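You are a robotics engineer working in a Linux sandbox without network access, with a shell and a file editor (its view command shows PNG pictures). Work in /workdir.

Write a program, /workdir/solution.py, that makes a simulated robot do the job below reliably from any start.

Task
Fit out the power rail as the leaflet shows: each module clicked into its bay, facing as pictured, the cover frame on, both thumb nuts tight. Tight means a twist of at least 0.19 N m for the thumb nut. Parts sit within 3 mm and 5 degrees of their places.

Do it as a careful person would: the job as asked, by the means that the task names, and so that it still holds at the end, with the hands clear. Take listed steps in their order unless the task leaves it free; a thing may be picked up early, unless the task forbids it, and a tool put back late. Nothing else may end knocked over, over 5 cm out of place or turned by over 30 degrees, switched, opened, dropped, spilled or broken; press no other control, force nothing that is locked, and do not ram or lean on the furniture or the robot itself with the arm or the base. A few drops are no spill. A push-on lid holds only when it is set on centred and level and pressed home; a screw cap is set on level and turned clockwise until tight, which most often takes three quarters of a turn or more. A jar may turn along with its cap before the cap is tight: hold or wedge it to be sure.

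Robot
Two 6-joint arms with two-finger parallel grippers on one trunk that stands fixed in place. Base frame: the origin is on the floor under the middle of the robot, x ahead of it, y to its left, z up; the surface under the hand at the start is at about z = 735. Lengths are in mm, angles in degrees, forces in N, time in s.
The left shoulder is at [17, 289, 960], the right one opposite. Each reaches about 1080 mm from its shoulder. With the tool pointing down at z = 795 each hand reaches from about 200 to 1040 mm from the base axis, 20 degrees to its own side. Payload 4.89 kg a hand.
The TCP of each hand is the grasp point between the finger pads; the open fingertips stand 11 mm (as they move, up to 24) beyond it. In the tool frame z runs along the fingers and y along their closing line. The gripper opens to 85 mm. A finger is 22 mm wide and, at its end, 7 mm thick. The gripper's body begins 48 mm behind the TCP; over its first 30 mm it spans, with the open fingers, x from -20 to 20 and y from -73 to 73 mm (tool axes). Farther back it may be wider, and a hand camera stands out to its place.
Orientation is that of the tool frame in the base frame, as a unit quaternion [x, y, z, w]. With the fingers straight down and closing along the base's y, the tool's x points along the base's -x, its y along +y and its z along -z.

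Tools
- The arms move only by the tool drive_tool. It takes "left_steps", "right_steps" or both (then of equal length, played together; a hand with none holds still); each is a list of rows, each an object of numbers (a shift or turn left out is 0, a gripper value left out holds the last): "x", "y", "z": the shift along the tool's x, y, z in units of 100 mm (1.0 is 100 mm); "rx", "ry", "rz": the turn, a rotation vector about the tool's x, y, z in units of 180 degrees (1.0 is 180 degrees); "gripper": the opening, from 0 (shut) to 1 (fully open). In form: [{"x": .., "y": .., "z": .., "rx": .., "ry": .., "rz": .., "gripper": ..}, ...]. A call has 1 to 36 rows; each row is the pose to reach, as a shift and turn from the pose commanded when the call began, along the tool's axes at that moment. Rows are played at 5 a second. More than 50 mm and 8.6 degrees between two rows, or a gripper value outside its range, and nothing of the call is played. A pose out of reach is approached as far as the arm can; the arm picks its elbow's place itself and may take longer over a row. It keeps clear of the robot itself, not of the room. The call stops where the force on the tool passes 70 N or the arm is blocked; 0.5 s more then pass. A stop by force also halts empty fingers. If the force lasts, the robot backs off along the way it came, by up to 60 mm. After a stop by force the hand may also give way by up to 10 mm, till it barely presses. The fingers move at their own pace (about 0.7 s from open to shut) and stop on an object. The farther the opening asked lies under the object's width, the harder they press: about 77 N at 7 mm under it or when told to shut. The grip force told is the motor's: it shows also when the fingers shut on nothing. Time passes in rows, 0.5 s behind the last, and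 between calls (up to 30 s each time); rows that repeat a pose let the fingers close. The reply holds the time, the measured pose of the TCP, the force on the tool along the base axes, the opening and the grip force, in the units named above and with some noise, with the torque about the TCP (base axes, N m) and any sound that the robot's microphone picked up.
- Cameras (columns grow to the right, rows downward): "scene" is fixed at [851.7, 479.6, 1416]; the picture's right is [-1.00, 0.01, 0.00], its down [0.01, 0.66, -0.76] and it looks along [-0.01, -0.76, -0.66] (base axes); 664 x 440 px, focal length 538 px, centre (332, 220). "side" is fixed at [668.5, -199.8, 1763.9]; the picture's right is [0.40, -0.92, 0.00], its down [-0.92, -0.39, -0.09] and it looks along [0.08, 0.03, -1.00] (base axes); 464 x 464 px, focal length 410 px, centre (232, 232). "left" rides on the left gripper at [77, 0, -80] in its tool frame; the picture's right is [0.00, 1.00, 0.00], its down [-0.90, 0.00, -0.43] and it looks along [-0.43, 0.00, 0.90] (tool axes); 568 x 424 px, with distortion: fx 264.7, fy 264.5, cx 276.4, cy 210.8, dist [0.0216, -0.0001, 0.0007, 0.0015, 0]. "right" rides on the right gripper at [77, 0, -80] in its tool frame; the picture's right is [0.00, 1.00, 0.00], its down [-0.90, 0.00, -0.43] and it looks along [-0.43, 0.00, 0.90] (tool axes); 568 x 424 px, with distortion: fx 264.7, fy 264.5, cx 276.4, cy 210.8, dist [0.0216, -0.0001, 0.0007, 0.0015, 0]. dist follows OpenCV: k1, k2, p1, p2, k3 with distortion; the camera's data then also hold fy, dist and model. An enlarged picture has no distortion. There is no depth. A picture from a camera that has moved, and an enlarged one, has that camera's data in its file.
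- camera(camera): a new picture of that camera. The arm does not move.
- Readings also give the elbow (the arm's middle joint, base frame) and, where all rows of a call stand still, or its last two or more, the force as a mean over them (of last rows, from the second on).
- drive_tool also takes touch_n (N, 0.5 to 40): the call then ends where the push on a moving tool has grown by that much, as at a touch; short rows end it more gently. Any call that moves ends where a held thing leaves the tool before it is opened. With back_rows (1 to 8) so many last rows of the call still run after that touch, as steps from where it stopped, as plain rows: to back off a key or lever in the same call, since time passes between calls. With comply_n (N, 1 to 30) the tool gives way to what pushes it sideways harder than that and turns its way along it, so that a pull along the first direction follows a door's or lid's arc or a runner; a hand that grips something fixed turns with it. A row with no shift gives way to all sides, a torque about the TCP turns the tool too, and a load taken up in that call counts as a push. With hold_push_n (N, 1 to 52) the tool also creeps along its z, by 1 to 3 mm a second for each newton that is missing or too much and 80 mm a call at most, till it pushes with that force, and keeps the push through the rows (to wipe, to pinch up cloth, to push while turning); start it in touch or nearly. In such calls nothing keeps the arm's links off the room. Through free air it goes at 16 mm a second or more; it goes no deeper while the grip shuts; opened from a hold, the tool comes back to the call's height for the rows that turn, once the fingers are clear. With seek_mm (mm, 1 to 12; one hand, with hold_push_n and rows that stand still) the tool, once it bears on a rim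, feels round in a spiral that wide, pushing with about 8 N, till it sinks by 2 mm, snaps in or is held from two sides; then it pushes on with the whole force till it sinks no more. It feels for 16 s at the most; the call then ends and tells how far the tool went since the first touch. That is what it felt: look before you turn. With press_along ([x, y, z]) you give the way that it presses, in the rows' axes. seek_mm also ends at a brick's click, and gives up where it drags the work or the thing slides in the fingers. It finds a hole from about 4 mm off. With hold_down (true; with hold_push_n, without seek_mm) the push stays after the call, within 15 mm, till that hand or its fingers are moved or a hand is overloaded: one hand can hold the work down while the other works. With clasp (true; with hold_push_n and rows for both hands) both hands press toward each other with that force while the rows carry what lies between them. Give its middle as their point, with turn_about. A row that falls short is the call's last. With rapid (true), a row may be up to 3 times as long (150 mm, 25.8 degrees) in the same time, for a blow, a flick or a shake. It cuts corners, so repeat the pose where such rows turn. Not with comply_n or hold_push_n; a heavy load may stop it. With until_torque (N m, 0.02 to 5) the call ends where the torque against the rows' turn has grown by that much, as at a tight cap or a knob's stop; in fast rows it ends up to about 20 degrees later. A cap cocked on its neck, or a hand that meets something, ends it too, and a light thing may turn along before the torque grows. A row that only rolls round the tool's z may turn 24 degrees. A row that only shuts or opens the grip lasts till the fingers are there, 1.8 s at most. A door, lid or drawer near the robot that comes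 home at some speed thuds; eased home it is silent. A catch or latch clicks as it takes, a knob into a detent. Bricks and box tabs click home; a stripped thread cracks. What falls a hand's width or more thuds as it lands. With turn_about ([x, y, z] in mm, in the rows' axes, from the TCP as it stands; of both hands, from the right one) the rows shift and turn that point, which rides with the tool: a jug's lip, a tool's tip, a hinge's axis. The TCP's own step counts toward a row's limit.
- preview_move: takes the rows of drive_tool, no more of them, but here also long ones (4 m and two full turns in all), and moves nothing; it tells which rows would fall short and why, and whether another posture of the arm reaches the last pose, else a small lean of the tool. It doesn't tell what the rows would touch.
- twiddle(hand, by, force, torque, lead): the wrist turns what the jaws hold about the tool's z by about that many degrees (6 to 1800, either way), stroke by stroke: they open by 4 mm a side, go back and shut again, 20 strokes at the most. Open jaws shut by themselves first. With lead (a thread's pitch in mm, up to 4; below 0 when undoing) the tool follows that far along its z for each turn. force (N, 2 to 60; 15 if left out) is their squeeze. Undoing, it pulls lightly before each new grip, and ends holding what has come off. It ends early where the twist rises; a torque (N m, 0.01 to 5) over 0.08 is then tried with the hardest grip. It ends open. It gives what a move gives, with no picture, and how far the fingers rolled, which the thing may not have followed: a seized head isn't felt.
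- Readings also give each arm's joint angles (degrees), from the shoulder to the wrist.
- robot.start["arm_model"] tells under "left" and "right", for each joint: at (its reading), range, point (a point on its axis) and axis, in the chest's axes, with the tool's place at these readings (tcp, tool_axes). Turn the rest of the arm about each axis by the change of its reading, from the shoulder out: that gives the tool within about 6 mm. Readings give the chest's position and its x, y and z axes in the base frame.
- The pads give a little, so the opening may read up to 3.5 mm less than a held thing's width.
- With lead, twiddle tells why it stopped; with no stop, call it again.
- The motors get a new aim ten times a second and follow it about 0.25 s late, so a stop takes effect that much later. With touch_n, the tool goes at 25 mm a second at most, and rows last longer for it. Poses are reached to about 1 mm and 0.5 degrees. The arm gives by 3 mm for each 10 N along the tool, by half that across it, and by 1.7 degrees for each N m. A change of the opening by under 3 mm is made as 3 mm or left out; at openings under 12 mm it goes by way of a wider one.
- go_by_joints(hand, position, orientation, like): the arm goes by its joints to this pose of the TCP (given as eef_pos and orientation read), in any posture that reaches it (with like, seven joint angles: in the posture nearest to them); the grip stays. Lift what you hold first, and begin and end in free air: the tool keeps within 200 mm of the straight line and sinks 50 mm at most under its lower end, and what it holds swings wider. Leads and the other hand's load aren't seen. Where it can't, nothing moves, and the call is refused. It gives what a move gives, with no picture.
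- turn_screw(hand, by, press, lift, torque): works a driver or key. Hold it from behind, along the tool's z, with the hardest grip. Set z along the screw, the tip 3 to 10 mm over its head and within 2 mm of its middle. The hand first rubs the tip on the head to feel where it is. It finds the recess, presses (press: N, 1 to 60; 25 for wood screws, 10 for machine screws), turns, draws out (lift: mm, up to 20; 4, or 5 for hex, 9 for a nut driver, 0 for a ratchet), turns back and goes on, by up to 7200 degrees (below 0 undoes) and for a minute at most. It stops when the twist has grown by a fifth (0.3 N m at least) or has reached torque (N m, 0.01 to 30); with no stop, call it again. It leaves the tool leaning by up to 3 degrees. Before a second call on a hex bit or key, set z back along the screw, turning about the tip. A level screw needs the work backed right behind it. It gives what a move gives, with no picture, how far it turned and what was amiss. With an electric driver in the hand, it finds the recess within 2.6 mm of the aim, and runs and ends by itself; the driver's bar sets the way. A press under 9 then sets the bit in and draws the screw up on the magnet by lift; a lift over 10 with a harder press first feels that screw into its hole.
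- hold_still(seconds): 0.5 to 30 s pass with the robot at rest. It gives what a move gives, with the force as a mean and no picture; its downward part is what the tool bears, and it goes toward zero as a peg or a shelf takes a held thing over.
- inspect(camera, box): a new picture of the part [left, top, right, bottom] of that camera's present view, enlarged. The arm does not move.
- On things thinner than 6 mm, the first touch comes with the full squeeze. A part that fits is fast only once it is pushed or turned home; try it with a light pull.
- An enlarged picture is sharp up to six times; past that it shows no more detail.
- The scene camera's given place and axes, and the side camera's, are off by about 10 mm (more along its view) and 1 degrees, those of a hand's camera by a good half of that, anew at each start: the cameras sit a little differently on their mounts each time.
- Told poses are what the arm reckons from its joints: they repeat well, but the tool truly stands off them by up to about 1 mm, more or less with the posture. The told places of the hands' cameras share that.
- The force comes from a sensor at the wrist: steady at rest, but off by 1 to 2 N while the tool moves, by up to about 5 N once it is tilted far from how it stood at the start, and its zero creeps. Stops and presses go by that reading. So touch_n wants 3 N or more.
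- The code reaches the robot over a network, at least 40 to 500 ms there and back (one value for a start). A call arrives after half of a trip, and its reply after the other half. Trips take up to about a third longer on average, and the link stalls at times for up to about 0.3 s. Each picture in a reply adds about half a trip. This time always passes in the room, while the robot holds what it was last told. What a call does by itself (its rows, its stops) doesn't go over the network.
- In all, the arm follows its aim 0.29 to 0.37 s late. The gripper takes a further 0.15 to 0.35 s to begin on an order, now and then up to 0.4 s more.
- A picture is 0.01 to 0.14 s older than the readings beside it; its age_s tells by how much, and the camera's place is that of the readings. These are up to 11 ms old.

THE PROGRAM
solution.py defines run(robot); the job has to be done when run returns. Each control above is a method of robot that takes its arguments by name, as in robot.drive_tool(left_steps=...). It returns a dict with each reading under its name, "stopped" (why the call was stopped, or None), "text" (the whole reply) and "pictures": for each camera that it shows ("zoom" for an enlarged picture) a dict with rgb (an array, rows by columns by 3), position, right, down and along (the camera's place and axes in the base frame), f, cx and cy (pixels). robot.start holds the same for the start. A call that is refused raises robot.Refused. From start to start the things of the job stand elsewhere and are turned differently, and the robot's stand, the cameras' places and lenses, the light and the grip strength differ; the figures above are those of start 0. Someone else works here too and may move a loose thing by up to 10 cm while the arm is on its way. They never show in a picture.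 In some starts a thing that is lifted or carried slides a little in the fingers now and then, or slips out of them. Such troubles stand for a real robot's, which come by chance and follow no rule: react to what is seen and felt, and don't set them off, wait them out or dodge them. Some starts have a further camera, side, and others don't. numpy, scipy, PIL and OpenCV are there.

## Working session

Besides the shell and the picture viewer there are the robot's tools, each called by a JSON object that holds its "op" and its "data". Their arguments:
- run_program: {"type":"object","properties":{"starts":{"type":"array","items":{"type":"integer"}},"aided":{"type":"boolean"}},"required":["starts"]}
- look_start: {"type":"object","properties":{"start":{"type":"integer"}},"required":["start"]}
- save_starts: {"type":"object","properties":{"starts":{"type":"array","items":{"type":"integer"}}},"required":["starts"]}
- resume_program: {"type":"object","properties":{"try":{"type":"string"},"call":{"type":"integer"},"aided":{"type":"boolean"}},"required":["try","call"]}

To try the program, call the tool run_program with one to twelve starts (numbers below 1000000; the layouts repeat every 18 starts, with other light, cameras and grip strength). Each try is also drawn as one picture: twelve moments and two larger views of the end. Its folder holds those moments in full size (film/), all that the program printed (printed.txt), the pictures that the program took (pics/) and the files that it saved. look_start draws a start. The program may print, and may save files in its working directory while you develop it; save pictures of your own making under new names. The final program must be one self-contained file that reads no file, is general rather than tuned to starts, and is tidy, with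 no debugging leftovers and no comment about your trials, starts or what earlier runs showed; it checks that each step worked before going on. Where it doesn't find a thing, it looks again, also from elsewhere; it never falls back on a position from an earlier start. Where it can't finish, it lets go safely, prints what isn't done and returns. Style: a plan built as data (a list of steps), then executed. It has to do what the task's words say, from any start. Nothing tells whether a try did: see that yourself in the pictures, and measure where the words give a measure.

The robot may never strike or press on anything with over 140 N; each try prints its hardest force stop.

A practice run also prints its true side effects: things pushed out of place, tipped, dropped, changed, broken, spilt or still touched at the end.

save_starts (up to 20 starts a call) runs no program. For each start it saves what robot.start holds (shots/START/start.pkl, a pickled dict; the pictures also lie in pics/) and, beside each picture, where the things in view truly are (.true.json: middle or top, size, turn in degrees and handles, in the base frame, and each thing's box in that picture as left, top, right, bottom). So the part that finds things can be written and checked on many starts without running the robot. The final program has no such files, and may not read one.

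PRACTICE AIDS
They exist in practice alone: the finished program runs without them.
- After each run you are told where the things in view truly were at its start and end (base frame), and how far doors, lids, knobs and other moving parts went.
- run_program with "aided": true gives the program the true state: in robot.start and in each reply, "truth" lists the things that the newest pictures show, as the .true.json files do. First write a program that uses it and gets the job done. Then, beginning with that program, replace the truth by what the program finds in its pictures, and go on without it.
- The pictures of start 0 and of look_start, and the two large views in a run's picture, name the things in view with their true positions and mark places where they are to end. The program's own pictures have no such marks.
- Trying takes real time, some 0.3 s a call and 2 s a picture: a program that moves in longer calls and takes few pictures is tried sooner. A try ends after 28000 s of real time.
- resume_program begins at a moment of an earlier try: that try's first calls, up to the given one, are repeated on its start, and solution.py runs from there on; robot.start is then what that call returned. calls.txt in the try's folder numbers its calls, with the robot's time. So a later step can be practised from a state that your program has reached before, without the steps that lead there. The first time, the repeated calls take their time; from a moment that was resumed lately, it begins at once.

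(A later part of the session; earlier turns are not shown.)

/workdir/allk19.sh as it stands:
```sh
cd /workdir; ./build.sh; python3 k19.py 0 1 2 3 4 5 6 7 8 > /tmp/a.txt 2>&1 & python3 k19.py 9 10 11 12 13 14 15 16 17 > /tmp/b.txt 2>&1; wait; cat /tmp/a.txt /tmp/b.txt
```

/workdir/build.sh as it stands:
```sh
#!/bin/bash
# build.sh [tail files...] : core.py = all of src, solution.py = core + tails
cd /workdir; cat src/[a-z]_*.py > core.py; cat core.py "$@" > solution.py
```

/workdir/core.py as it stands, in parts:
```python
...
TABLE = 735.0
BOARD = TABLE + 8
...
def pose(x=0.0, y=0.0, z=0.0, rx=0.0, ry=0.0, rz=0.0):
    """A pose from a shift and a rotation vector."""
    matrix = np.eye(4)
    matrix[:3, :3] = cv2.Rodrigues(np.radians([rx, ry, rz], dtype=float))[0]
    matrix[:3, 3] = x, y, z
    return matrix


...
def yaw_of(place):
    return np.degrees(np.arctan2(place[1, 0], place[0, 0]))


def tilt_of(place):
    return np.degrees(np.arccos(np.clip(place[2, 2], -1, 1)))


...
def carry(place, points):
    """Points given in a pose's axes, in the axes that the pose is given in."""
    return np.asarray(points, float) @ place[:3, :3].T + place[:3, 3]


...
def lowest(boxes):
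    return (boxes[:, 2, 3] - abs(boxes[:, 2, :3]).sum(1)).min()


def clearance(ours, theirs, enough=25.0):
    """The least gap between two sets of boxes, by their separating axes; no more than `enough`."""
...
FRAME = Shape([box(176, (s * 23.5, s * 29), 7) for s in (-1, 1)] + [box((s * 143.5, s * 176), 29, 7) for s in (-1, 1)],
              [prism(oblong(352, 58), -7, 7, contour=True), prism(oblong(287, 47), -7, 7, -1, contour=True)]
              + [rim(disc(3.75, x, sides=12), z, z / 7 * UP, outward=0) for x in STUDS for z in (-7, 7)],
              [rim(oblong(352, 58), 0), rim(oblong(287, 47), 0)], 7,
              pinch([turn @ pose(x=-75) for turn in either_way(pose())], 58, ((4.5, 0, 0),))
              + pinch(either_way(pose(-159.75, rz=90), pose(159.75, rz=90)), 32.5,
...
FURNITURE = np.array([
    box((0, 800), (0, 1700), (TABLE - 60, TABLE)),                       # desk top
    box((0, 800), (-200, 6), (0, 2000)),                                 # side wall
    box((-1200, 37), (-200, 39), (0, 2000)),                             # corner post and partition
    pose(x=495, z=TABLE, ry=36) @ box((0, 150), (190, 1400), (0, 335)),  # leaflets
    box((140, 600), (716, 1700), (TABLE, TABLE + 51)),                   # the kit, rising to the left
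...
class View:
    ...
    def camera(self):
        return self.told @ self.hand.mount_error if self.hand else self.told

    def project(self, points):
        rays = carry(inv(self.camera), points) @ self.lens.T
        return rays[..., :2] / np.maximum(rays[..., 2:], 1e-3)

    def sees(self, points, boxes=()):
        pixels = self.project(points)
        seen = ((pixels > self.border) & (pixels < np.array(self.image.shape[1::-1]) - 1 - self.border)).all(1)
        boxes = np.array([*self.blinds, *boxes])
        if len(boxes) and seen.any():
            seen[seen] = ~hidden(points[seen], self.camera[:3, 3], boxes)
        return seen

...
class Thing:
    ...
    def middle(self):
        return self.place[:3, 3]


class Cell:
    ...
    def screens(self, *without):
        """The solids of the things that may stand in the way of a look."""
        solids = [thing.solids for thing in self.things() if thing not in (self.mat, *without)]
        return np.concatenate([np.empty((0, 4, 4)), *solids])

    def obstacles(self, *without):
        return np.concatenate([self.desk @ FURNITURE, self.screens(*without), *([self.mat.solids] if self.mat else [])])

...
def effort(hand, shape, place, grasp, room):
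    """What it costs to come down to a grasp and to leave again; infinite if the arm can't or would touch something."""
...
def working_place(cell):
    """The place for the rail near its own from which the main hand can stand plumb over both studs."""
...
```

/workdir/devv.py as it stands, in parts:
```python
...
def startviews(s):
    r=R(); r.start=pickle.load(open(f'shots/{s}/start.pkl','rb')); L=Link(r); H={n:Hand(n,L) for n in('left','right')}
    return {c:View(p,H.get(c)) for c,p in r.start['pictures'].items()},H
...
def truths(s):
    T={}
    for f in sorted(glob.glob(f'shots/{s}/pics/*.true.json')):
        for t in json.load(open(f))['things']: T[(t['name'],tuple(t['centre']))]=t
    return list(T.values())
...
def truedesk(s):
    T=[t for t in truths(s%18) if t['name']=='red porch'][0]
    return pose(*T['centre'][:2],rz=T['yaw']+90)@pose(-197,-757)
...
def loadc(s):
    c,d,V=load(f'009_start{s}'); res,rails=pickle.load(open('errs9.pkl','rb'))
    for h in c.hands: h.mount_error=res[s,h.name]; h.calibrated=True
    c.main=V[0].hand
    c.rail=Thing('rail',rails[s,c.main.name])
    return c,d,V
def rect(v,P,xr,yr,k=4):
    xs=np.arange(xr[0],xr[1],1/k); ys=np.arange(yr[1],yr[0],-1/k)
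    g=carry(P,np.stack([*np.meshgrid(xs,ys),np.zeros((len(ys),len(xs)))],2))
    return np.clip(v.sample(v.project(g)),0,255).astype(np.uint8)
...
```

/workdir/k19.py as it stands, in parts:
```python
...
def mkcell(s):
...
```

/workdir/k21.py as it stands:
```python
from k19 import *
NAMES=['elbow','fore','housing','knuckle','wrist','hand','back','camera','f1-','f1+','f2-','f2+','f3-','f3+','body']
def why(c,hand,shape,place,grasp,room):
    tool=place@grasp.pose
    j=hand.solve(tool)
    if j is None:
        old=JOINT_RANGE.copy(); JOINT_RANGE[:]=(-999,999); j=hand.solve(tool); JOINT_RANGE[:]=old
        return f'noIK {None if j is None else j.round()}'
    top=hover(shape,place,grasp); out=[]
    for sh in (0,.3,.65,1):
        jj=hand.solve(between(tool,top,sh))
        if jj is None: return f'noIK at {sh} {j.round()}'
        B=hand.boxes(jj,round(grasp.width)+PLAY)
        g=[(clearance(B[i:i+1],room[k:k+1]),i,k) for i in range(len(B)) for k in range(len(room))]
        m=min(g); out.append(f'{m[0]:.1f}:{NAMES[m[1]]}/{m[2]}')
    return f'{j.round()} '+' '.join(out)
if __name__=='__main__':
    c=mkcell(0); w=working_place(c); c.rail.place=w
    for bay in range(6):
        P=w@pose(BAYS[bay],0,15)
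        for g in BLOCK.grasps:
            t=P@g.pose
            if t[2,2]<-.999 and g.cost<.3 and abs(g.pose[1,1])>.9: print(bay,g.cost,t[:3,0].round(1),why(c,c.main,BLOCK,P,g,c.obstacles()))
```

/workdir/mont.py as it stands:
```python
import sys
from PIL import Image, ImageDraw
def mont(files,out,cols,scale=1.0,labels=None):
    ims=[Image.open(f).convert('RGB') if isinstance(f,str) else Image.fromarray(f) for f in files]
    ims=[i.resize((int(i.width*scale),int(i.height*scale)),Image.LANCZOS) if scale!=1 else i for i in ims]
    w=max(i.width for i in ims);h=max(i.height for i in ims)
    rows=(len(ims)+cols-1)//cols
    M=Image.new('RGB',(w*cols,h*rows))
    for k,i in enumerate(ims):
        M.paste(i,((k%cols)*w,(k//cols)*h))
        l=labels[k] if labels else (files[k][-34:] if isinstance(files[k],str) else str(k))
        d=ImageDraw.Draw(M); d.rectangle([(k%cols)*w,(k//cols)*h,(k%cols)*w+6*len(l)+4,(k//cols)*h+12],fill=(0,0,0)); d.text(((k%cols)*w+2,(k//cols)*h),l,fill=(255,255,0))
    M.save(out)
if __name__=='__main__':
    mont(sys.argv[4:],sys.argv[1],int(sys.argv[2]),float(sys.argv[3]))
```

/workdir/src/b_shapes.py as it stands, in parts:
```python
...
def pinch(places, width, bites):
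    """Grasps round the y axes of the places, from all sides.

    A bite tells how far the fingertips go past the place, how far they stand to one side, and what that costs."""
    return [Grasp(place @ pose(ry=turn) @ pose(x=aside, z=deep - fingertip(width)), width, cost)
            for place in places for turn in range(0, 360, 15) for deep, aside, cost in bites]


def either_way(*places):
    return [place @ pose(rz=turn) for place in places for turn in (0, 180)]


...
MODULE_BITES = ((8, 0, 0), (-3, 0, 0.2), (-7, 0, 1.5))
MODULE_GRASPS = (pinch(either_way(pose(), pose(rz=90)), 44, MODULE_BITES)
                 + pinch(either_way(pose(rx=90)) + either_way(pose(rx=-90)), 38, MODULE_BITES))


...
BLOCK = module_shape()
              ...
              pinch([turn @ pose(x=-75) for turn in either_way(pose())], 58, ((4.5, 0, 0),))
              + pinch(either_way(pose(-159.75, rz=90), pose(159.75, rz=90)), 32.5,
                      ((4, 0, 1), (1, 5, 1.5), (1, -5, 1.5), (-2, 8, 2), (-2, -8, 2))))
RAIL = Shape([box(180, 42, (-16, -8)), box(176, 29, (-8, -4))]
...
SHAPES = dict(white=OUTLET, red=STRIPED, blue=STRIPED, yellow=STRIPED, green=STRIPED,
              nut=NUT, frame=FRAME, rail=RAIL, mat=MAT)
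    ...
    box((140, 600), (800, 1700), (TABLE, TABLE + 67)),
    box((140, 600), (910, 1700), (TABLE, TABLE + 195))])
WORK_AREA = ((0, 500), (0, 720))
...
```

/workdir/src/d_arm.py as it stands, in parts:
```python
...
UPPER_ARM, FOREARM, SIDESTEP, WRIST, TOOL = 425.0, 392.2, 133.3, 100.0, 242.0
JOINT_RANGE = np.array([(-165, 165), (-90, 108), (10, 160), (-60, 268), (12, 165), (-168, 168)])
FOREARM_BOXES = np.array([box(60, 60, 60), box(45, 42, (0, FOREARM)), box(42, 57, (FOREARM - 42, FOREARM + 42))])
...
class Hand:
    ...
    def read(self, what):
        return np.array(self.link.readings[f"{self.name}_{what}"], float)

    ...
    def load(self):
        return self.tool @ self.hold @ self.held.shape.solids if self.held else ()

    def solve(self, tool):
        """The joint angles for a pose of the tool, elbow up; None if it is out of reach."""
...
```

```bash
cd /workdir && cat > k23.py <<'E'
from k21 import *
def report(s,kind,idx=0,moved=True,top=8):
    c=mkcell(s)
    if moved: c.rail.place=working_place(c)
    th=[t for t in c.loose if t.kind==kind][idx]; room=c.obstacles(th)
    print('==',s,kind,th.middle.round(),yaw_of(th.place).round(),tilt_of(th.place).round())
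    seen=set()
    for h in c.hands:
        for g in th.shape.grasps:
            t=th.place@g.pose
            if t[2,2]>-.3 or abs(t[2,1])>.36 or h.solve(t) is None: continue
            w=why(c,h,th.shape,th.place,g,room)
            key=(h.name,tuple(t[:3,2].round(2)),tuple(t[:3,0].round(2)))
            e=effort(h,th.shape,th.place,g,room)
            if key in seen and e==math.inf: continue
            if g.cost in (0,0.2,1) and kind!='frame' and g.cost!=0.2: continue
            seen.add(key)
            print(h.name[0],f'lean {180-tilt_of(t):.0f} dir {np.degrees(np.arctan2(-t[1,2],-t[0,2])):.0f} cam {"up" if t[2,0]>0 else "dn"} c{g.cost} e{e:.1f}',w)
if __name__=='__main__':
    report(6,'white',1); report(8,'blue'); report(14,'white'); report(8,'frame')
E
python3 k23.py
```

```text
== 6 white [ 949. -438.  760.] 67.0 13.0
r lean 72 dir -110 cam dn c0.2 einf [ -27.   73.   49.  102.   19. -107.] -177.3:fore/2 -177.1:fore/2 -177.0:fore/2 -176.8:fore/2
r lean 57 dir -108 cam dn c0.2 einf [-25.  69.  50. 109.  33. -96.] -159.8:fore/1 -159.9:fore/1 -160.0:fore/1 -160.1:fore/1
r lean 42 dir -106 cam dn c0.2 einf [-22.  67.  47. 109.  48. -90.] -170.9:housing/1 -169.8:housing/1 -168.4:housing/1 -167.0:housing/1
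r lean 27 dir -102 cam dn c0.2 einf [-18.  67.  41. 105.  63. -86.] -136.2:housing/1 -136.5:housing/1 -136.8:housing/1 -137.1:housing/1
r lean 13 dir -90 cam dn c0.2 einf [-14.  70.  32.  99.  77. -82.] -82.2:housing/1 -82.6:housing/1 -82.8:housing/1 -82.9:housing/1
r lean 6 dir 10 cam up c0.2 einf noIK at 0.65 [ -9.  77.  16.  88.  92. -78.]
r lean 6 dir 10 cam dn c0.2 einf noIK at 0.65 [ -9.  77.  16.  88.  92. 102.]
r lean 13 dir -90 cam up c0.2 einf [-14.  70.  32.  99.  77.  98.] -82.2:housing/1 -82.6:housing/1 -82.8:housing/1 -82.9:housing/1
r lean 27 dir -102 cam up c0.2 einf [-18.  67.  41. 105.  63.  94.] -136.2:housing/1 -136.5:housing/1 -136.8:housing/1 -137.1:housing/1
r lean 42 dir -106 cam up c0.2 einf [-22.  67.  47. 109.  48.  90.] -170.9:housing/1 -169.8:housing/1 -168.4:housing/1 -167.0:housing/1
r lean 57 dir -108 cam up c0.2 einf [-25.  69.  50. 109.  33.  84.] -159.8:fore/1 -159.9:fore/1 -160.0:fore/1 -160.1:fore/1
r lean 72 dir -110 cam up c0.2 einf [-27.  73.  49. 102.  19.  73.] -177.3:fore/2 -177.1:fore/2 -177.0:fore/2 -176.8:fore/2
r lean 28 dir -178 cam up c0.2 einf [ -12.   57.   71.  155.   84. -165.] -32.6:housing/1 -36.8:housing/1 -41.7:housing/1 -46.5:housing/1
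r lean 42 dir 171 cam up c0.2 einf [ -10.   58.   79.  179.   89. -163.] -19.5:housing/2 -22.7:housing/2 -26.3:housing/2 -29.9:housing/2
r lean 56 dir 166 cam up c0.2 einf [  -8.   64.   81.  201.   95. -162.] -4.4:housing/2 -8.7:housing/2 -13.8:housing/2 -19.0:housing/2
r lean 71 dir 162 cam up c0.2 einf [  -6.   72.   77.  219.  101. -163.] -54.6:knuckle/0 -30.6:knuckle/0 -2.6:knuckle/0 -0.8:housing/2
r lean 71 dir 162 cam dn c0.2 einf [ -6.  72.  77. 219. 101.  17.] -54.6:knuckle/0 -35.1:camera/39 -7.1:camera/39 -0.8:housing/2
r lean 56 dir 166 cam dn c0.2 einf [ -8.  64.  81. 201.  95.  18.] -26.7:camera/39 -8.7:housing/2 -13.8:housing/2 -19.0:housing/2
r lean 42 dir 171 cam dn c0.2 einf [-10.  58.  79. 179.  89.  17.] -19.5:housing/2 -22.7:housing/2 -26.3:housing/2 -29.9:housing/2
r lean 28 dir -178 cam dn c0.2 einf [-12.  57.  71. 155.  84.  15.] -32.6:housing/1 -36.8:housing/1 -41.7:housing/1 -46.5:housing/1
r lean 16 dir -153 cam dn c0.2 einf [-13.  60.  57. 129.  80.  12.] -58.2:housing/1 -62.3:housing/1 -66.9:housing/1 -71.5:housing/1
r lean 13 dir -90 cam up c0.2 einf [-14.  70.  32.  99.  77.   8.] -82.2:housing/1 -86.1:housing/1 -90.6:housing/1 -95.0:housing/1
== 8 blue [ 988. -505.  754.] 163.0 0.0
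r lean 60 dir 163 cam dn c0.2 einf [-12.  70.  71. 201.  94.   2.] -36.2:housing/1 -36.3:housing/1 -36.3:housing/1 -36.3:housing/1
r lean 45 dir 163 cam dn c0.2 einf [-13.  64.  70. 179.  93.   3.] -44.1:housing/1 -44.1:housing/1 -44.0:housing/1 -44.0:housing/1
r lean 30 dir 163 cam dn c0.2 einf [-13.  63.  61. 154.  92.   4.] -56.2:housing/1 -56.1:housing/1 -56.0:housing/1 -55.8:housing/1
r lean 15 dir 163 cam dn c0.2 einf [-13.  67.  44. 126.  91.   4.] -71.4:housing/1 -71.2:housing/1 -70.9:housing/1 -70.6:housing/1
r lean 15 dir -107 cam up c0.2 einf noIK at 0.3 [-18.  80.  13.  93.  75.  89.]
r lean 30 dir -107 cam up c0.2 einf [-22.  78.  20.  95.  60.  84.] -171.6:fore/1 -171.0:fore/1 -170.0:fore/1 -169.5:fore/1
r lean 45 dir -107 cam up c0.2 einf [-25.  80.  21.  93.  46.  78.] -185.7:wrist/1 -185.7:wrist/1 -185.7:wrist/1 -185.7:wrist/1
r lean 60 dir -107 cam up c0.2 einf [-28.  85.  16.  83.  32.  69.] -188.4:fore/2 -188.4:fore/2 -188.4:fore/2 -188.4:fore/2
r lean 60 dir -107 cam dn c0.2 einf [ -28.   85.   16.   83.   32. -111.] -188.4:fore/2 -188.4:fore/2 -188.4:fore/2 -188.4:fore/2
r lean 45 dir -107 cam dn c0.2 einf [ -25.   80.   21.   93.   46. -102.] -185.7:wrist/1 -185.7:wrist/1 -185.7:wrist/1 -185.7:wrist/1
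r lean 30 dir -107 cam dn c0.2 einf [-22.  78.  20.  95.  60. -96.] -171.6:fore/1 -171.0:fore/1 -170.0:fore/1 -169.5:fore/1
r lean 15 dir -107 cam dn c0.2 einf noIK at 0.3 [-18.  80.  13.  93.  75. -91.]
== 14 white [1021.   62.  762.] 70.0 0.0
l lean 60 dir 160 cam dn c0.2 einf [ 11.  79.  48. 186.  82.  -5.] -54.6:knuckle/4 -33.3:housing/6 -33.3:housing/6 -33.3:housing/6
l lean 45 dir 160 cam dn c0.2 einf [ 11.  75.  44. 163.  84.  -6.] -26.3:camera/4 -23.3:housing/6 -23.2:housing/6 -20.6:housing/6
l lean 30 dir 160 cam dn c0.2 einf [ 12.  78.  27. 135.  86.  -7.] -7.4:housing/6 -2.8:housing/6 14.7:housing/6 25.0:elbow/0
== 8 frame [1040. -267.  750.] -92.0 0.0
r lean 60 dir 178 cam dn c1 einf [ 14.  85.  35. 179. 103.   8.] -45.9:camera/36 -34.8:camera/10 -13.3:camera/10 9.7:camera/10
r lean 45 dir 178 cam dn c1 einf [ 13.  82.  32. 158. 100.  11.] -21.9:camera/10 -6.1:camera/10 12.3:camera/15 25.0:elbow/0
r lean 30 dir 178 cam dn c1.5 einf [ 12.  85.  15. 129.  97.  12.] -0.8:f1-/36 13.7:camera/10 25.0:elbow/0 25.0:elbow/0
r lean 30 dir 178 cam up c1.5 einf [  12.   85.   15.  129.   97. -168.] -0.8:f1+/36 21.4:f1+/36 25.0:elbow/0 25.0:elbow/0
r lean 15 dir 178 cam dn c1 einf [ -9.  78.  23. 116.  88.  -6.] -16.2:housing/1 -16.0:housing/1 -15.8:housing/1 -15.5:housing/1
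```

```bash
cd /workdir && python3 - <<'E'
import pickle
d=pickle.load(open('shots/0/start.pkl','rb'))
for k,v in d['arm_model']['right'].items(): print(k,v)
E
cat > k24.py <<'E'
from k21 import *
c=mkcell(8); c.rail.place=working_place(c); th=[t for t in c.loose if t.kind=='frame'][0]; room=c.obstacles(th); h=c.main
print(len(room))
for g in FRAME.grasps:
    t=th.place@g.pose
    if t[2,2]>-.3 or h.solve(t) is None or t[1,3]<-200: continue
    print(f'lean {180-tilt_of(t):.0f} cam {"up" if t[2,0]>0 else "dn"} c{g.cost}',t[:3,3].round(),why(c,h,th.shape,th.place,g,room))
E
python3 k24.py
```

```text
at [-7.25, 11.57, 0.0, 95.49, 107.2, 90.17, -7.25]
range [[-170.0, 170.0], [-95.0, 112.0], [0.0, 0.0], [2.0, 164.0], [-66.0, 273.0], [-170.0, 170.0], [-175.0, 175.0]]
point [[60.0, -420.0, 0.0], [77.4, -283.1, 0.0], [77.4, -283.1, 0.0], [145.4, -423.8, 416.4], [517.2, -471.1, 301.4], [533.2, -345.1, 301.4], [632.6, -358.0, 201.7]]
axis [[0.0, 0.0, 1.0], [0.1261, 0.992, 0.0], [0.0, 0.0, 0.0], [0.1261, 0.992, 0.0], [-0.1261, -0.992, 0.0], [-0.992, 0.1261, -0.0025], [0.0022, -0.0032, -1.0]]
slides [False, False, False, False, False, False, False]
tcp [632.9, -358.5, 59.6]
tool_axes [[-1.0, 0.0, -0.0022], [0.0, 1.0, -0.0032], [0.0022, -0.0032, -1.0]]
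37
lean 60 cam dn c1 [1029. -107.  760.] [ 14.  85.  35. 179. 103.   8.] -45.9:camera/36 -34.8:camera/10 -13.3:camera/10 9.7:camera/10
lean 60 cam dn c1.5 [1024. -107.  757.] [ 14.  85.  37. 181. 104.   8.] -48.7:camera/36 -38.2:camera/10 -16.7:camera/10 7.2:camera/10
lean 60 cam dn c1.5 [1029. -107.  765.] [ 14.  85.  35. 179. 103.   8.] -40.1:camera/36 -32.6:camera/10 -10.9:camera/10 10.7:camera/10
lean 60 cam dn c2 [1020. -106.  756.] [ 14.  84.  38. 182. 104.   8.] -49.8:camera/36 -41.2:camera/10 -19.1:camera/10 5.1:camera/10
lean 60 cam dn c2 [1028. -107.  770.] [ 14.  84.  36. 179. 103.   8.] -36.0:camera/36 -29.6:camera/10 -7.9:camera/10 13.7:camera/15
lean 45 cam dn c1 [1032. -107.  764.] [ 13.  82.  32. 158. 100.  11.] -21.9:camera/10 -6.1:camera/10 12.3:camera/15 25.0:elbow/0
lean 45 cam dn c1.5 [1026. -107.  762.] [ 13.  81.  34. 159. 100.  11.] -26.9:camera/10 -10.8:camera/10 8.0:camera/10 25.0:elbow/0
lean 45 cam dn c1.5 [1033. -107.  769.] [ 13.  81.  32. 157. 100.  11.] -17.0:camera/10 -2.0:camera/10 15.6:camera/15 25.0:elbow/0
lean 45 cam dn c2 [1022. -107.  762.] [ 13.  80.  36. 160. 101.  11.] -29.8:camera/10 -13.7:camera/10 5.1:camera/10 25.0:elbow/0
lean 45 cam dn c2 [1033. -107.  774.] [ 13.  81.  32. 157. 100.  11.] -14.1:camera/10 1.0:camera/10 18.5:camera/15 25.0:elbow/0
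lean 30 cam dn c1.5 [1030. -107.  767.] [ 12.  85.  15. 129.  97.  12.] -0.8:f1-/36 13.7:camera/10 25.0:elbow/0 25.0:elbow/0
lean 30 cam dn c2 [1026. -107.  768.] [ 12.  83.  19. 131.  97.  12.] -1.8:camera/10 14.4:camera/10 25.0:elbow/0 25.0:elbow/0
lean 30 cam up c1.5 [1030. -107.  767.] [  12.   85.   15.  129.   97. -168.] -0.8:f1+/36 21.4:f1+/36 25.0:elbow/0 25.0:elbow/0
lean 30 cam up c2 [1026. -107.  768.] [  12.   83.   19.  131.   97. -168.] 0.3:f1+/36 22.2:f1-/36 25.0:elbow/0 25.0:elbow/0
```

```bash
cd /workdir && python3 - <<'E'
p='src/b_shapes.py'; s=open(p).read()
s=s.replace("for place in places for turn in range(0, 360, 15) for deep, aside, cost in bites]","for place in places for turn in np.arange(0, 360, 7.5) for deep, aside, cost in bites]")
s=s.replace('''MODULE_GRASPS = (pinch(either_way(pose(), pose(rz=90)), 44, MODULE_BITES)
                 + pinch(either_way(pose(rx=90)) + either_way(pose(rx=-90)), 38, MODULE_BITES))''',
'''MODULE_GRASPS = (pinch(either_way(pose(), pose(rz=90)), 44, MODULE_BITES)
                 + pinch(either_way(pose(rx=90), pose(rx=-90)), 38, MODULE_BITES)
                 + pinch(either_way(pose(rz=45), pose(rz=135)), 61, ((8, 0, 3),)))''')
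s=s.replace('''              + pinch(either_way(pose(-159.75, rz=90), pose(159.75, rz=90)), 32.5,
                      ((4, 0, 1), (1, 5, 1.5), (1, -5, 1.5), (-2, 8, 2), (-2, -8, 2))))''',
'''              + pinch(either_way(*(pose(x, y, rz=90) for x in (-159.75, 159.75) for y in (-12, 12))), 32.5,
                      ((3, 0, 1), (0.5, 0, 1.2), (-2, 0, 1.5), (-4.5, 0, 2.5))))''')
open(p,'w').write(s)
p='src/d_arm.py'; s=open(p).read()
s=s.replace("(12, 165), (-168, 168)])","(12, 165), (-171, 171)])")
open(p,'w').write(s)
E
bash allk19.sh
```

```text
0 13s (whi r0.5/0/0) rail [-40. -15.] 12 r0.9/0/0 w58 red r0.7/0/0 whi r0.7/0/0 (whi r3.7/7/7) whi r0.7/0/0 (blu r1.1/10/7) blu r0.7/0/0 (yel l2.4/0/0) yel r0.7/0/0 gre r0.7/0/0 STUCK frame nut r0.2/0/0 (nut r4.1/22/22) nut r0.2/0/0 back r0.9/0/0 0
1 8s rail [ -5. -45.] 6 r0.0/0/0 w58 red r1.2/0/0 whi r2.0/0/0 (whi r2.8/19/30) whi r0.7/0/0 (blu r2.9/22/22) blu r0.7/0/0 yel r0.7/0/0 gre r1.4/13/0 (fra r12.2/38/38) fra r0.5/0/0 nut r1.2/0/0 nut r2.5/15/15 back r0.0/0/0 0
2 9s rail [-40. -15.] 12 r0.9/0/0 w58 red r0.7/0/0 (whi r1.3/8/8) whi r0.7/0/0 whi r0.8/0/0 (blu r4.2/30/30) blu r0.7/0/0 yel r1.2/11/0 gre r0.7/0/0 STUCK frame nut r0.2/0/0 (nut r4.5/23/22) nut r0.2/0/0 back r0.9/0/0 0
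3 10s (red r0.9/0/0) rail [-40. -45.] 0 r0.0/0/0 w58 red r0.7/0/0 whi r1.4/14/0 whi r0.7/0/0 (blu r1.1/14/0) blu r0.7/0/0 yel r0.7/0/0 gre r0.7/0/0 (fra r7.3/15/15) fra r0.5/0/0 nut r0.2/0/0 (nut r4.5/22/22) nut r0.2/0/0 back r0.0/0/0 0
4 8s rail [ -5. -15.] 9 r0.0/0/0 w58 red r0.7/0/0 whi r0.7/0/0 (whi r2.8/22/22) whi r0.7/0/0 blu r0.7/0/0 yel r1.4/13/0 (gre r4.9/38/38) gre r0.7/0/0 (fra r10.7/38/38) fra r0.5/0/0 nut r0.2/0/0 nut r0.2/0/0 back r0.0/0/0 0
5 8s (whi r0.6/0/0) (blu r0.6/0/0) (gre r0.5/0/0) rail [-85. -45.] 3 r1.7/15/15 w58 (red r2.3/17/15) red r0.7/0/0 whi r0.7/0/0 whi r1.6/0/0 blu r0.7/0/0 yel r0.7/0/0 gre r0.7/0/0 (fra r7.2/22/22) fra r0.5/0/0 nut r0.2/0/0 nut r0.2/0/0 back r1.7/15/15 0
6 7s (blu r0.7/0/0) rail [-40. -15.] 12 r0.9/0/0 w58 red r0.7/0/0 whi r1.3/11/0 (whi r9.5/19/30) whi r0.7/0/0 blu r0.7/0/0 yel r0.7/0/0 gre r0.7/0/0 STUCK frame nut r2.2/15/15 nut r0.2/0/0 back r0.9/0/0 0
7 6s rail [-25. -30.] 12 r0.9/0/0 w58 red r0.7/0/0 (whi r8.6/45/45) whi r0.7/0/0 whi r0.9/0/0 blu r0.7/0/0 yel r0.7/0/0 gre r1.4/13/0 STUCK frame nut r0.5/0/0 nut r0.2/0/0 back r0.9/0/0 0
8 8s (red r0.5/0/0) rail [-50.  15.] 12 r0.9/0/0 w58 red r0.7/0/0 (whi r7.5/45/45) whi r0.7/0/0 whi r0.7/0/0 (blu r10.1/30/30) blu r0.7/0/0 yel r0.7/0/0 gre r0.7/0/0 (fra r11.9/38/38) fra r0.5/0/0 nut l1.7/0/0 nut r0.2/0/0 back r0.9/0/0 0
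9 9s rail [ -5. -30.] 9 r0.0/0/0 w58 red r0.7/0/0 whi r0.7/0/0 (whi r1.8/15/15) whi r0.7/0/0 (blu r4.2/31/38) blu r0.7/0/0 yel r1.2/10/0 gre r0.7/0/0 (fra r9.5/15/15) fra r0.5/0/0 nut r1.6/8/8 nut r0.2/0/0 back r0.0/0/0 0
10 8s rail [-25. -15.] 9 r0.0/0/0 w58 (red r2.7/18/30) red r0.7/0/0 whi r1.5/15/0 whi r0.7/0/0 blu r0.7/0/0 yel r1.1/9/0 gre r0.7/0/0 STUCK frame (nut r6.3/38/38) nut r0.2/0/0 nut r2.2/15/15 back r0.0/0/0 0
11 7s rail [-25. -15.] 3 r0.0/0/0 w58 red r1.5/13/0 whi r0.8/0/0 whi r0.7/0/0 blu r0.7/0/0 yel r0.7/0/0 gre r0.7/0/0 (fra r9.0/15/15) fra r0.5/0/0 nut r1.1/0/0 nut r1.2/8/8 back r0.0/0/0 0
12 10s rail [-30.   0.] 12 r0.9/0/0 w58 (red r1.9/10/22) red r1.1/0/0 whi r1.5/0/0 whi r0.7/0/0 (blu r1.8/15/15) blu r0.7/0/0 yel r0.7/0/0 gre r0.7/0/0 (fra r7.0/22/22) fra r0.5/0/0 nut r1.2/0/0 (nut r4.2/22/22) nut r0.2/0/0 back r0.9/0/0 0
13 13s rail [-35. -30.] 3 r0.0/0/0 w58 red r1.3/13/0 whi r1.3/12/0 (whi r1.2/11/7) whi r0.7/0/0 (blu r4.1/32/38) blu r0.7/0/0 yel r0.7/0/0 gre r0.7/0/0 (fra r6.9/15/15) fra r0.5/0/0 (nut l3.5/8/8) nut r0.2/0/0 nut r2.2/15/15 back r0.0/0/0 0
14 7s rail [-45.   0.] 12 r0.9/0/0 w58 (red r1.7/11/15) red r0.7/0/0 STUCK white whi r0.7/0/0 (blu r11.0/38/38) blu r0.7/0/0 yel r1.5/15/0 gre r0.7/0/0 STUCK frame nut l2.7/8/7 nut r0.2/0/0 back r0.9/0/0 0
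15 6s rail [0. 0.] -6 l0.0/0/0 w58 red l0.7/0/0 whi l0.9/0/0 (whi l4.8/38/38) whi l0.7/0/0 blu l0.7/0/0 yel l1.3/12/0 gre l0.7/0/0 fra l0.5/0/0 nut l0.2/0/0 nut l0.2/0/0 back l0.0/0/0 0
16 10s rail [-35. -60.] 0 r0.9/0/0 w58 red r0.9/0/0 (whi r1.9/8/8) whi r0.7/0/0 whi r0.7/0/0 (blu r10.2/30/30) blu r0.7/0/0 yel r0.7/0/0 (gre r6.2/38/38) gre r0.7/0/0 STUCK frame nut r1.3/0/0 (nut r7.2/30/60) nut r0.2/0/0 back r0.9/0/0 0
17 10s rail [-40. -15.] 12 r0.9/0/0 w58 red r0.7/0/0 (whi l4.4/15/15) whi r0.7/0/0 (whi r3.3/22/22) whi r0.7/0/0 (blu r4.8/22/22) blu r0.7/0/0 yel r0.7/0/0 gre r0.7/0/0 (fra r11.5/38/38) fra r0.5/0/0 nut r2.2/15/15 nut r1.2/7/7 back r0.9/0/0 0
```

```bash
cd /workdir && sed -i 's/for y in (-12, 12))), 32.5/for y in (-5, 0, 5))), 32.5/' src/b_shapes.py && ./build.sh && python3 k19.py 0 2 6 7 10 16 | sed 's/red r.*gre r[^ ]*//' && cat > k24.py <<'E'
from k21 import *
c=mkcell(14); c.rail.place=working_place(c); th=[t for t in c.loose if t.kind=='white'][0]; room=c.obstacles(th)
print(len(room))
for h in c.hands:
  for g in BLOCK.grasps:
    t=th.place@g.pose
    if t[2,2]>-.4 or abs(t[2,1])>.36 or h.solve(t) is None or g.cost in(0,1.5): continue
    print(h.name,f'lean {180-tilt_of(t):.0f} dir {np.degrees(np.arctan2(-t[1,2],-t[0,2])):.0f} cam {"up" if t[2,0]>0 else "dn"} c{g.cost}',t[:3,3].round(),why(c,h,th.shape,th.place,g,room))
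E
python3 k24.py
```

```text
0 14s (whi r0.5/0/0) rail [-40. -15.] 12 r0.9/0/0 w58  (fra r7.2/15/15) fra r0.5/0/0 nut r0.2/0/0 (nut r4.1/22/22) nut r0.2/0/0 back r0.9/0/0 0
2 11s rail [-40. -15.] 12 r0.9/0/0 w58  (fra r8.1/15/15) fra r0.5/0/0 nut r0.2/0/0 (nut r4.5/23/22) nut r0.2/0/0 back r0.9/0/0 0
6 8s (blu r0.7/0/0) rail [-40. -15.] 12 r0.9/0/0 w58  (fra r7.4/15/15) fra r0.5/0/0 nut r2.2/15/15 nut r0.2/0/0 back r0.9/0/0 0
7 8s rail [-25. -30.] 12 r0.9/0/0 w58  (fra r7.7/15/15) fra r0.5/0/0 nut r0.5/0/0 nut r0.2/0/0 back r0.9/0/0 0
10 9s rail [-25. -15.] 9 r0.0/0/0 w58 ( (fra r7.0/15/15) fra r0.5/0/0 (nut r6.3/38/38) nut r0.2/0/0 nut r2.2/15/15 back r0.0/0/0 0
16 12s rail [-35. -60.] 0 r0.9/0/0 w58  (fra r7.2/15/15) fra r0.5/0/0 nut r1.3/0/0 (nut r7.2/30/60) nut r0.2/0/0 back r0.9/0/0 0
40
right lean 60 dir -155 cam dn c3 [1013.   58.  767.] [ 18.  95.  14. 168.  84.  -3.] -38.2:camera/39 -21.6:camera/11 0.1:camera/11 13.6:camera/18
right lean 52 dir -155 cam dn c3 [1013.   58.  769.] [ 18.  93.  12. 157.  85.  -4.] -22.4:camera/39 -5.2:camera/11 11.4:camera/18 25.0:elbow/0
left lean 60 dir 160 cam dn c0.2 [1001.   69.  774.] [ 11.  79.  48. 186.  82.  -5.] -54.6:knuckle/4 -33.3:housing/6 -33.3:housing/6 -33.3:housing/6
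left lean 52 dir 160 cam dn c0.2 [1002.   69.  777.] [ 11.  76.  47. 175.  83.  -5.] -32.9:camera/4 -29.2:housing/6 -29.1:housing/6 -29.0:housing/6
left lean 45 dir 160 cam dn c0.2 [1004.   68.  780.] [ 11.  75.  44. 163.  84.  -6.] -26.3:camera/4 -23.3:housing/6 -23.2:housing/6 -20.6:housing/6
left lean 38 dir 160 cam dn c0.2 [1007.   67.  782.] [ 12.  76.  37. 150.  85.  -7.] -19.5:camera/4 -16.0:housing/6 -11.5:housing/6 2.5:housing/6
left lean 30 dir 160 cam dn c0.2 [1009.   66.  784.] [ 12.  78.  27. 135.  86.  -7.] -7.4:housing/6 -2.8:housing/6 14.7:housing/6 25.0:elbow/0
left lean 45 dir 115 cam up c3 [1018.   69.  770.] [  4.  87.  16. 129.  52. 128.] -83.2:housing/6 -61.1:housing/6 -35.1:housing/6 -8.9:housing/6
left lean 52 dir 115 cam up c3 [1017.   70.  769.] [  3.  87.  21. 139.  45. 131.] -118.8:housing/6 -96.9:housing/6 -71.2:housing/6 -45.3:housing/6
left lean 60 dir 115 cam up c3 [1017.   70.  767.] [  2.  90.  20. 148.  39. 135.] -139.6:housing/6 -135.2:housing/6 -109.7:housing/6 -84.0:housing/6
left lean 60 dir 115 cam dn c3 [1017.   70.  767.] [  2.  90.  20. 148.  39. -45.] -139.6:housing/6 -135.2:housing/6 -109.7:housing/6 -84.0:housing/6
left lean 52 dir 115 cam dn c3 [1017.   70.  769.] [  3.  87.  21. 139.  45. -49.] -118.8:housing/6 -96.9:housing/6 -71.2:housing/6 -45.3:housing/6
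left lean 45 dir 115 cam dn c3 [1018.   69.  770.] [  4.  87.  16. 129.  52. -52.] -83.2:housing/6 -61.1:housing/6 -35.1:housing/6 -8.9:housing/6
```

```bash
cd /workdir && python3 - <<'E'
from devv import *
S={}
for s in range(36):
    D=inv(truedesk(s))
    for t in truths(s):
        if any(k in t['name'] for k in('frame','nut','module','power rail')): continue
        p=carry(D,t['centre']); S.setdefault((t['name'],tuple(t['size'])),[]).append(p)
for k,v in S.items():
    v=np.array(v); print(k,len(v),v.min(0).round(),v.max(0).round())
E
ls shots/15/pics shots/14/pics
```

```text
('red porch', (54.0, 24.0, 37.0)) 36 [197. 757. 761.] [197. 757. 761.]
('mast', (24.0, 24.0, 50.0)) 36 [192. 828. 768.] [193. 828. 768.]
('green roof', (50.0, 50.0, 10.0)) 26 [275. 746. 748.] [275. 747. 748.]
('site sign', (42.0, 6.0, 38.0)) 33 [227. 889. 762.] [227. 890. 762.]
('white roof', (50.0, 50.0, 10.0)) 28 [265. 828. 748.] [265. 828. 748.]
('model tree', (24.0, 24.0, 52.0)) 25 [227. 960. 769.] [ 227. 1015.  769.]
('beige work board', (520.0, 340.0, 8.0)) 3 [300. 425. 739.] [327. 430. 739.]
shots/14/pics:
000_left.json
000_left.png
000_left.true.json
000_right.json
000_right.png
000_right.true.json
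000_scene.json
000_scene.png
000_scene.true.json
000_side.json
000_side.png
000_side.true.json

shots/15/pics:
000_left.json
000_left.png
000_left.true.json
000_right.json
000_right.png
000_right.true.json
000_scene.json
000_scene.png
000_scene.true.json
000_side.json
000_side.png
000_side.true.json
```

```bash
cd /workdir && python3 - <<'E'
from devv import *
ims=[]
for s,cam in((14,'side'),(15,'side'),(14,'left'),(15,'left')):
    V,H=startviews(s)
    if cam not in V: cam='scene'
    v=V[cam]; im=cv2.resize(np.clip(v.image,0,255).astype(np.uint8),None,fx=1.6,fy=1.6,interpolation=cv2.INTER_CUBIC)
    D=truedesk(s)
    for B in FURNITURE[4:]:
        c=carry(D@B,[(x,y,z) for x in(-1,1) for y in(-1,-.2) for z in(-1,1)]); u=v.project(c)*1.6
        for i in range(8):
            for j in range(i):
                if bin(i^j).count('1')==1: cv2.line(im,tuple(u[i].astype(int)),tuple(u[j].astype(int)),(255,0,255),1)
    ims.append(cv2.copyMakeBorder(im,0,760-im.shape[0],0,max(0,910-im.shape[1]),0)[:,:910])
cv2.imwrite('v/kit.png',np.vstack([np.hstack(ims[:2]),np.hstack(ims[2:])])[...,::-1])
E
```

```text
(no output)
```

View /workdir/v/kit.png

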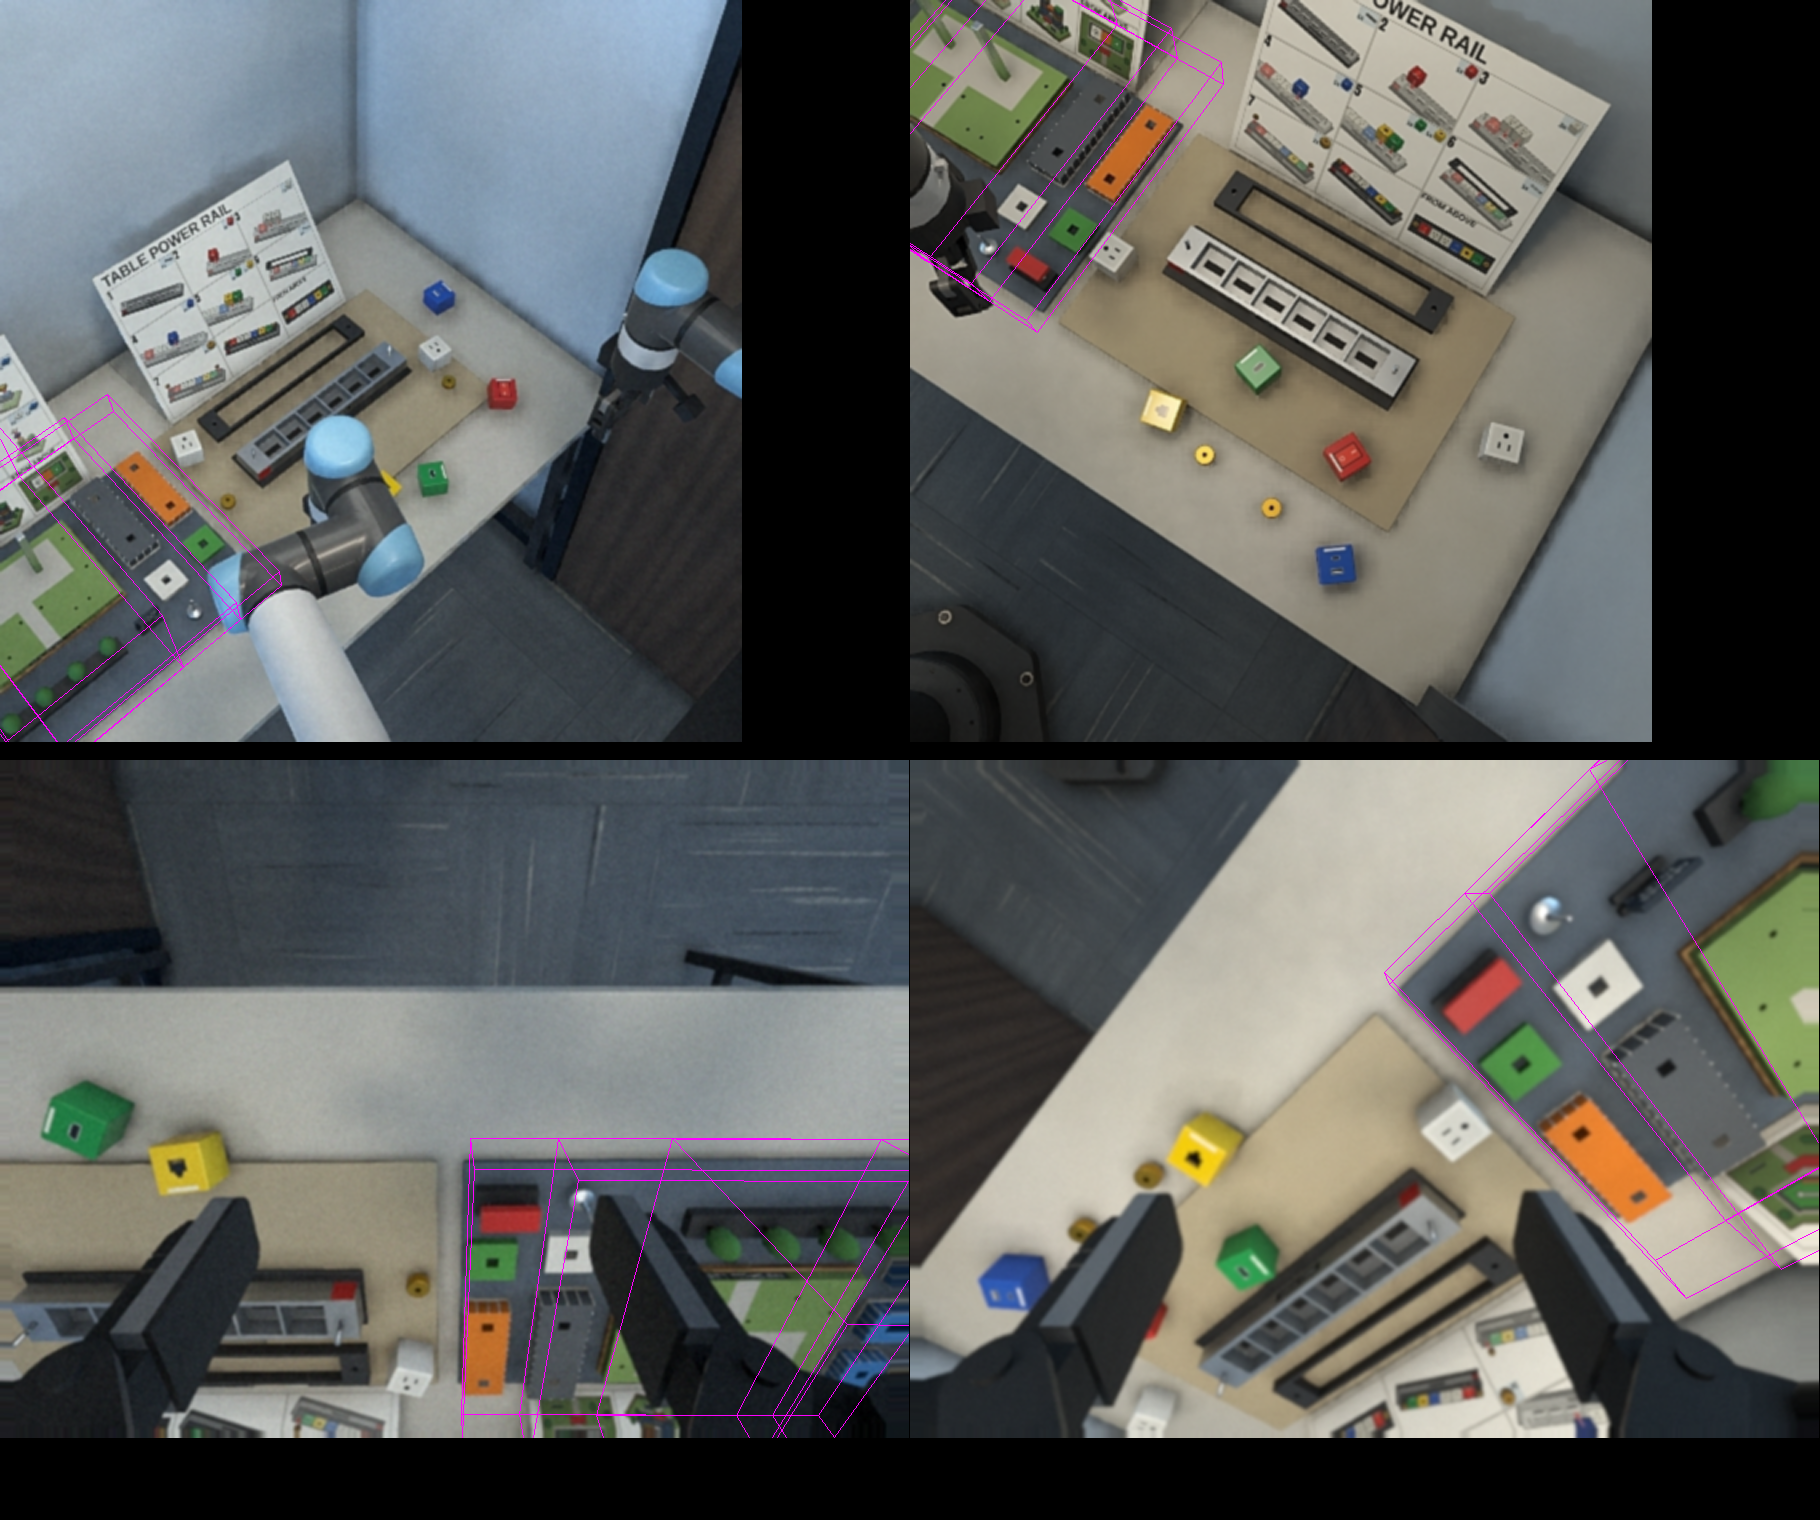

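```bash
cd /workdir && python3 - <<'E'
from devv import *
V,H=startviews(15); v=V['side']; D=truedesk(15)
def back(v,u,z):
    r=v.camera[:3,:3]@inv(v.lens)@[*u,1]; return v.camera[:3,3]+r*(z-v.camera[2,3])/r[2]
for u in((59,49),(25,28)): print(carry(inv(D),back(v,u,757)).round())
b=back(v,(59,49),757)
for z in range(800,960,20): print(z,v.project(np.array([*b[:2],z])).round())
E
```

```text
[424. 983. 757.]
[ 426. 1086.  757.]
800 [53. 37.]
820 [50. 32.]
840 [46. 26.]
860 [43. 20.]
880 [40. 13.]
900 [36.  7.]
920 [32. -0.]
940 [28. -7.]
```

```bash
cd /workdir && sed -i 's/box((140, 600), (910, 1700), (TABLE, TABLE + 195))/box((380, 600), (910, 1700), (TABLE, TABLE + 195))/' src/b_shapes.py && ./build.sh && cat > k25.py <<'E'
# map of where an upright module / nut cannot be picked at all
from k19 import *
c=mkcell(int(sys.argv[1])); kind=sys.argv[2]
c.loose=[t for t in c.loose if t.kind=='frame']; c.rail.place=working_place(c)
room=c.obstacles()
sh=SHAPES[kind]
for x in range(440,40,-30):
    line=''
    for y in range(680,60,-30):
        n=0
        yaws=(0,15,30,45,60,75) if kind!='nut' else (0,)
        for yaw in yaws:
            P=c.desk@pose(x,y,0,rz=yaw); P[2,3]=(BOARD if 157<x and 171<y<691 else TABLE)-lowest(sh.solids)
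            if clearance(P@sh.solids,c.screens())<15: n=-1; break
            if not any(effort(h,sh,P,g,room)<99 for h in c.hands for g in sh.grasps if g.cost in(0,.2,3,1)): n+=1
        line+=' #'[n<0] if n<=0 and n<0 else '.123456'[n]
    print(x,line,flush=True)
E
(python3 k25.py 0 red > /tmp/a.txt & python3 k25.py 0 nut > /tmp/b.txt; wait; paste /tmp/a.txt /tmp/b.txt)
```

```text
440 6###############.22.2	440 1.##############.1...
410 4###############.11..	410 ..##############.1...
380 2.##############.....	380 ............####.1...
350 ....#############....	350 .......#########.1...
320 ..###############....	320 ...#############.1...
290 ..###############....	290 ..##############.1...
260 ..###############....	260 ..##############.1...
230 ..############.......	230 ...########......1...
200 ..#######............	200 ...###...........1...
170 ...#.................	170 .................1...
140 .....................	140 .....................
110 .....................	110 .....................
80 .....................	80 .....................
50 .....................	50 .....................
```

```bash
cd /workdir && df -h . | tail -1; du -sh runs; ls runs/009_start0 runs/009_start0/pics | head -30; head -5 runs/009_start0/calls.txt; python3 - <<'E'
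import json,glob
f=sorted(glob.glob('/workdir/shots/16/pics/*.true.json'))[0]
d=json.load(open(f)); print({k:(v if k!='things' else v[:3]) for k,v in d.items()})
E
python3 k19.py 14 | cut -c1-250
```

```text
/dev/vda        252G  2.1G   80G   3% /
461M	runs
runs/009_start0:
calls.txt
film
film.png
log.pkl
pics
printed.txt
solution.py

runs/009_start0/pics:
000_left.json
000_left.png
000_right.json
000_right.png
000_scene.json
000_scene.png
000_side.json
000_side.png
004_right.json
004_right.png
006_right.json
006_right.png
009_right.json
009_right.png
011_right.json
011_right.png
015_right.json
015_right.png
018_right.json
018_right.png
1 4.6 s drive_tool
2 7.8 s drive_tool
3 8.0 s camera
4 11.1 s drive_tool
5 11.3 s camera
{'time_s': 0.0, 'things': [{'name': 'power rail', 'centre': [923.0, -165.0, 772.0], 'size': [360.0, 84.0, 58.0], 'yaw': -90.0, 'tilt': 0, 'foot_top_z': [743.0, 801.0], 'box': [28, 305, 216, 346]}, {'name': 'cover frame', 'centre': [1033.0, -165.0, 750.0], 'size': [352.0, 58.0, 14.0], 'yaw': -90.0, 'tilt': 0, 'foot_top_z': [743.0, 757.0], 'box': [55, 345, 219, 370]}, {'name': 'red switch module', 'centre': [801.0, -104.0, 762.0], 'size': [44.0, 44.0, 38.0], 'yaw': 69.0, 'tilt': 0, 'foot_top_z': [743.0, 781.0], 'box': [124, 262, 155, 293]}]}
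14 8s rail [-45.   0.] 12 r0.9/0/0 w58 (red r1.7/11/15) red r0.7/0/0 STUCK white whi r0.7/0/0 (blu r11.0/38/38) blu r0.7/0/0 yel r1.5/15/0 gre r0.7/0/0 (fra r7.2/15/15) fra r0.5/0/0 nut l2.7/8/7 nut r0.2/0/0 back r0.9/0/0 0
```

```bash
cd /workdir && python3 k24.py | grep "left lean [34]"
```

```text
left lean 45 dir 160 cam dn c0.2 [1004.   68.  780.] [ 11.  75.  44. 163.  84.  -6.] -26.3:camera/4 -17.2:camera/4 8.0:camera/4 25.0:elbow/0
left lean 38 dir 160 cam dn c0.2 [1007.   67.  782.] [ 12.  76.  37. 150.  85.  -7.] -19.5:camera/4 0.9:camera/4 25.0:elbow/0 25.0:elbow/0
left lean 30 dir 160 cam dn c0.2 [1009.   66.  784.] [ 12.  78.  27. 135.  86.  -7.] -2.7:camera/4 15.7:f2+/4 25.0:elbow/0 25.0:elbow/0
left lean 45 dir 115 cam up c3 [1018.   69.  770.] [  4.  87.  16. 129.  52. 128.] -11.4:f3-/4 10.2:f3-/4 25.0:elbow/0 25.0:elbow/0
left lean 45 dir 115 cam dn c3 [1018.   69.  770.] [  4.  87.  16. 129.  52. -52.] -49.0:camera/4 -27.4:camera/4 -2.2:camera/4 16.1:camera/5
```

```bash
cd /workdir && python3 - <<'E'
from devv import *
c,d,V=loadc(0); D=truedesk(0)
p=carry(D,(400,745,760))
U=[v for v in V if v.sees(np.array([carry(D,(x,y,760)) for x in(320,480) for y in(715,790)])).all()]
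print(len(U))
rows=[]
for z in (755,765,775):
    rows.append(np.hstack([rect(v,D@pose(z=z),(230,520),(690,900),1.2) for v in U[:5]]))
cv2.imwrite('v/kit2.png',np.vstack(rows)[...,::-1])
E
```

```text
2
```

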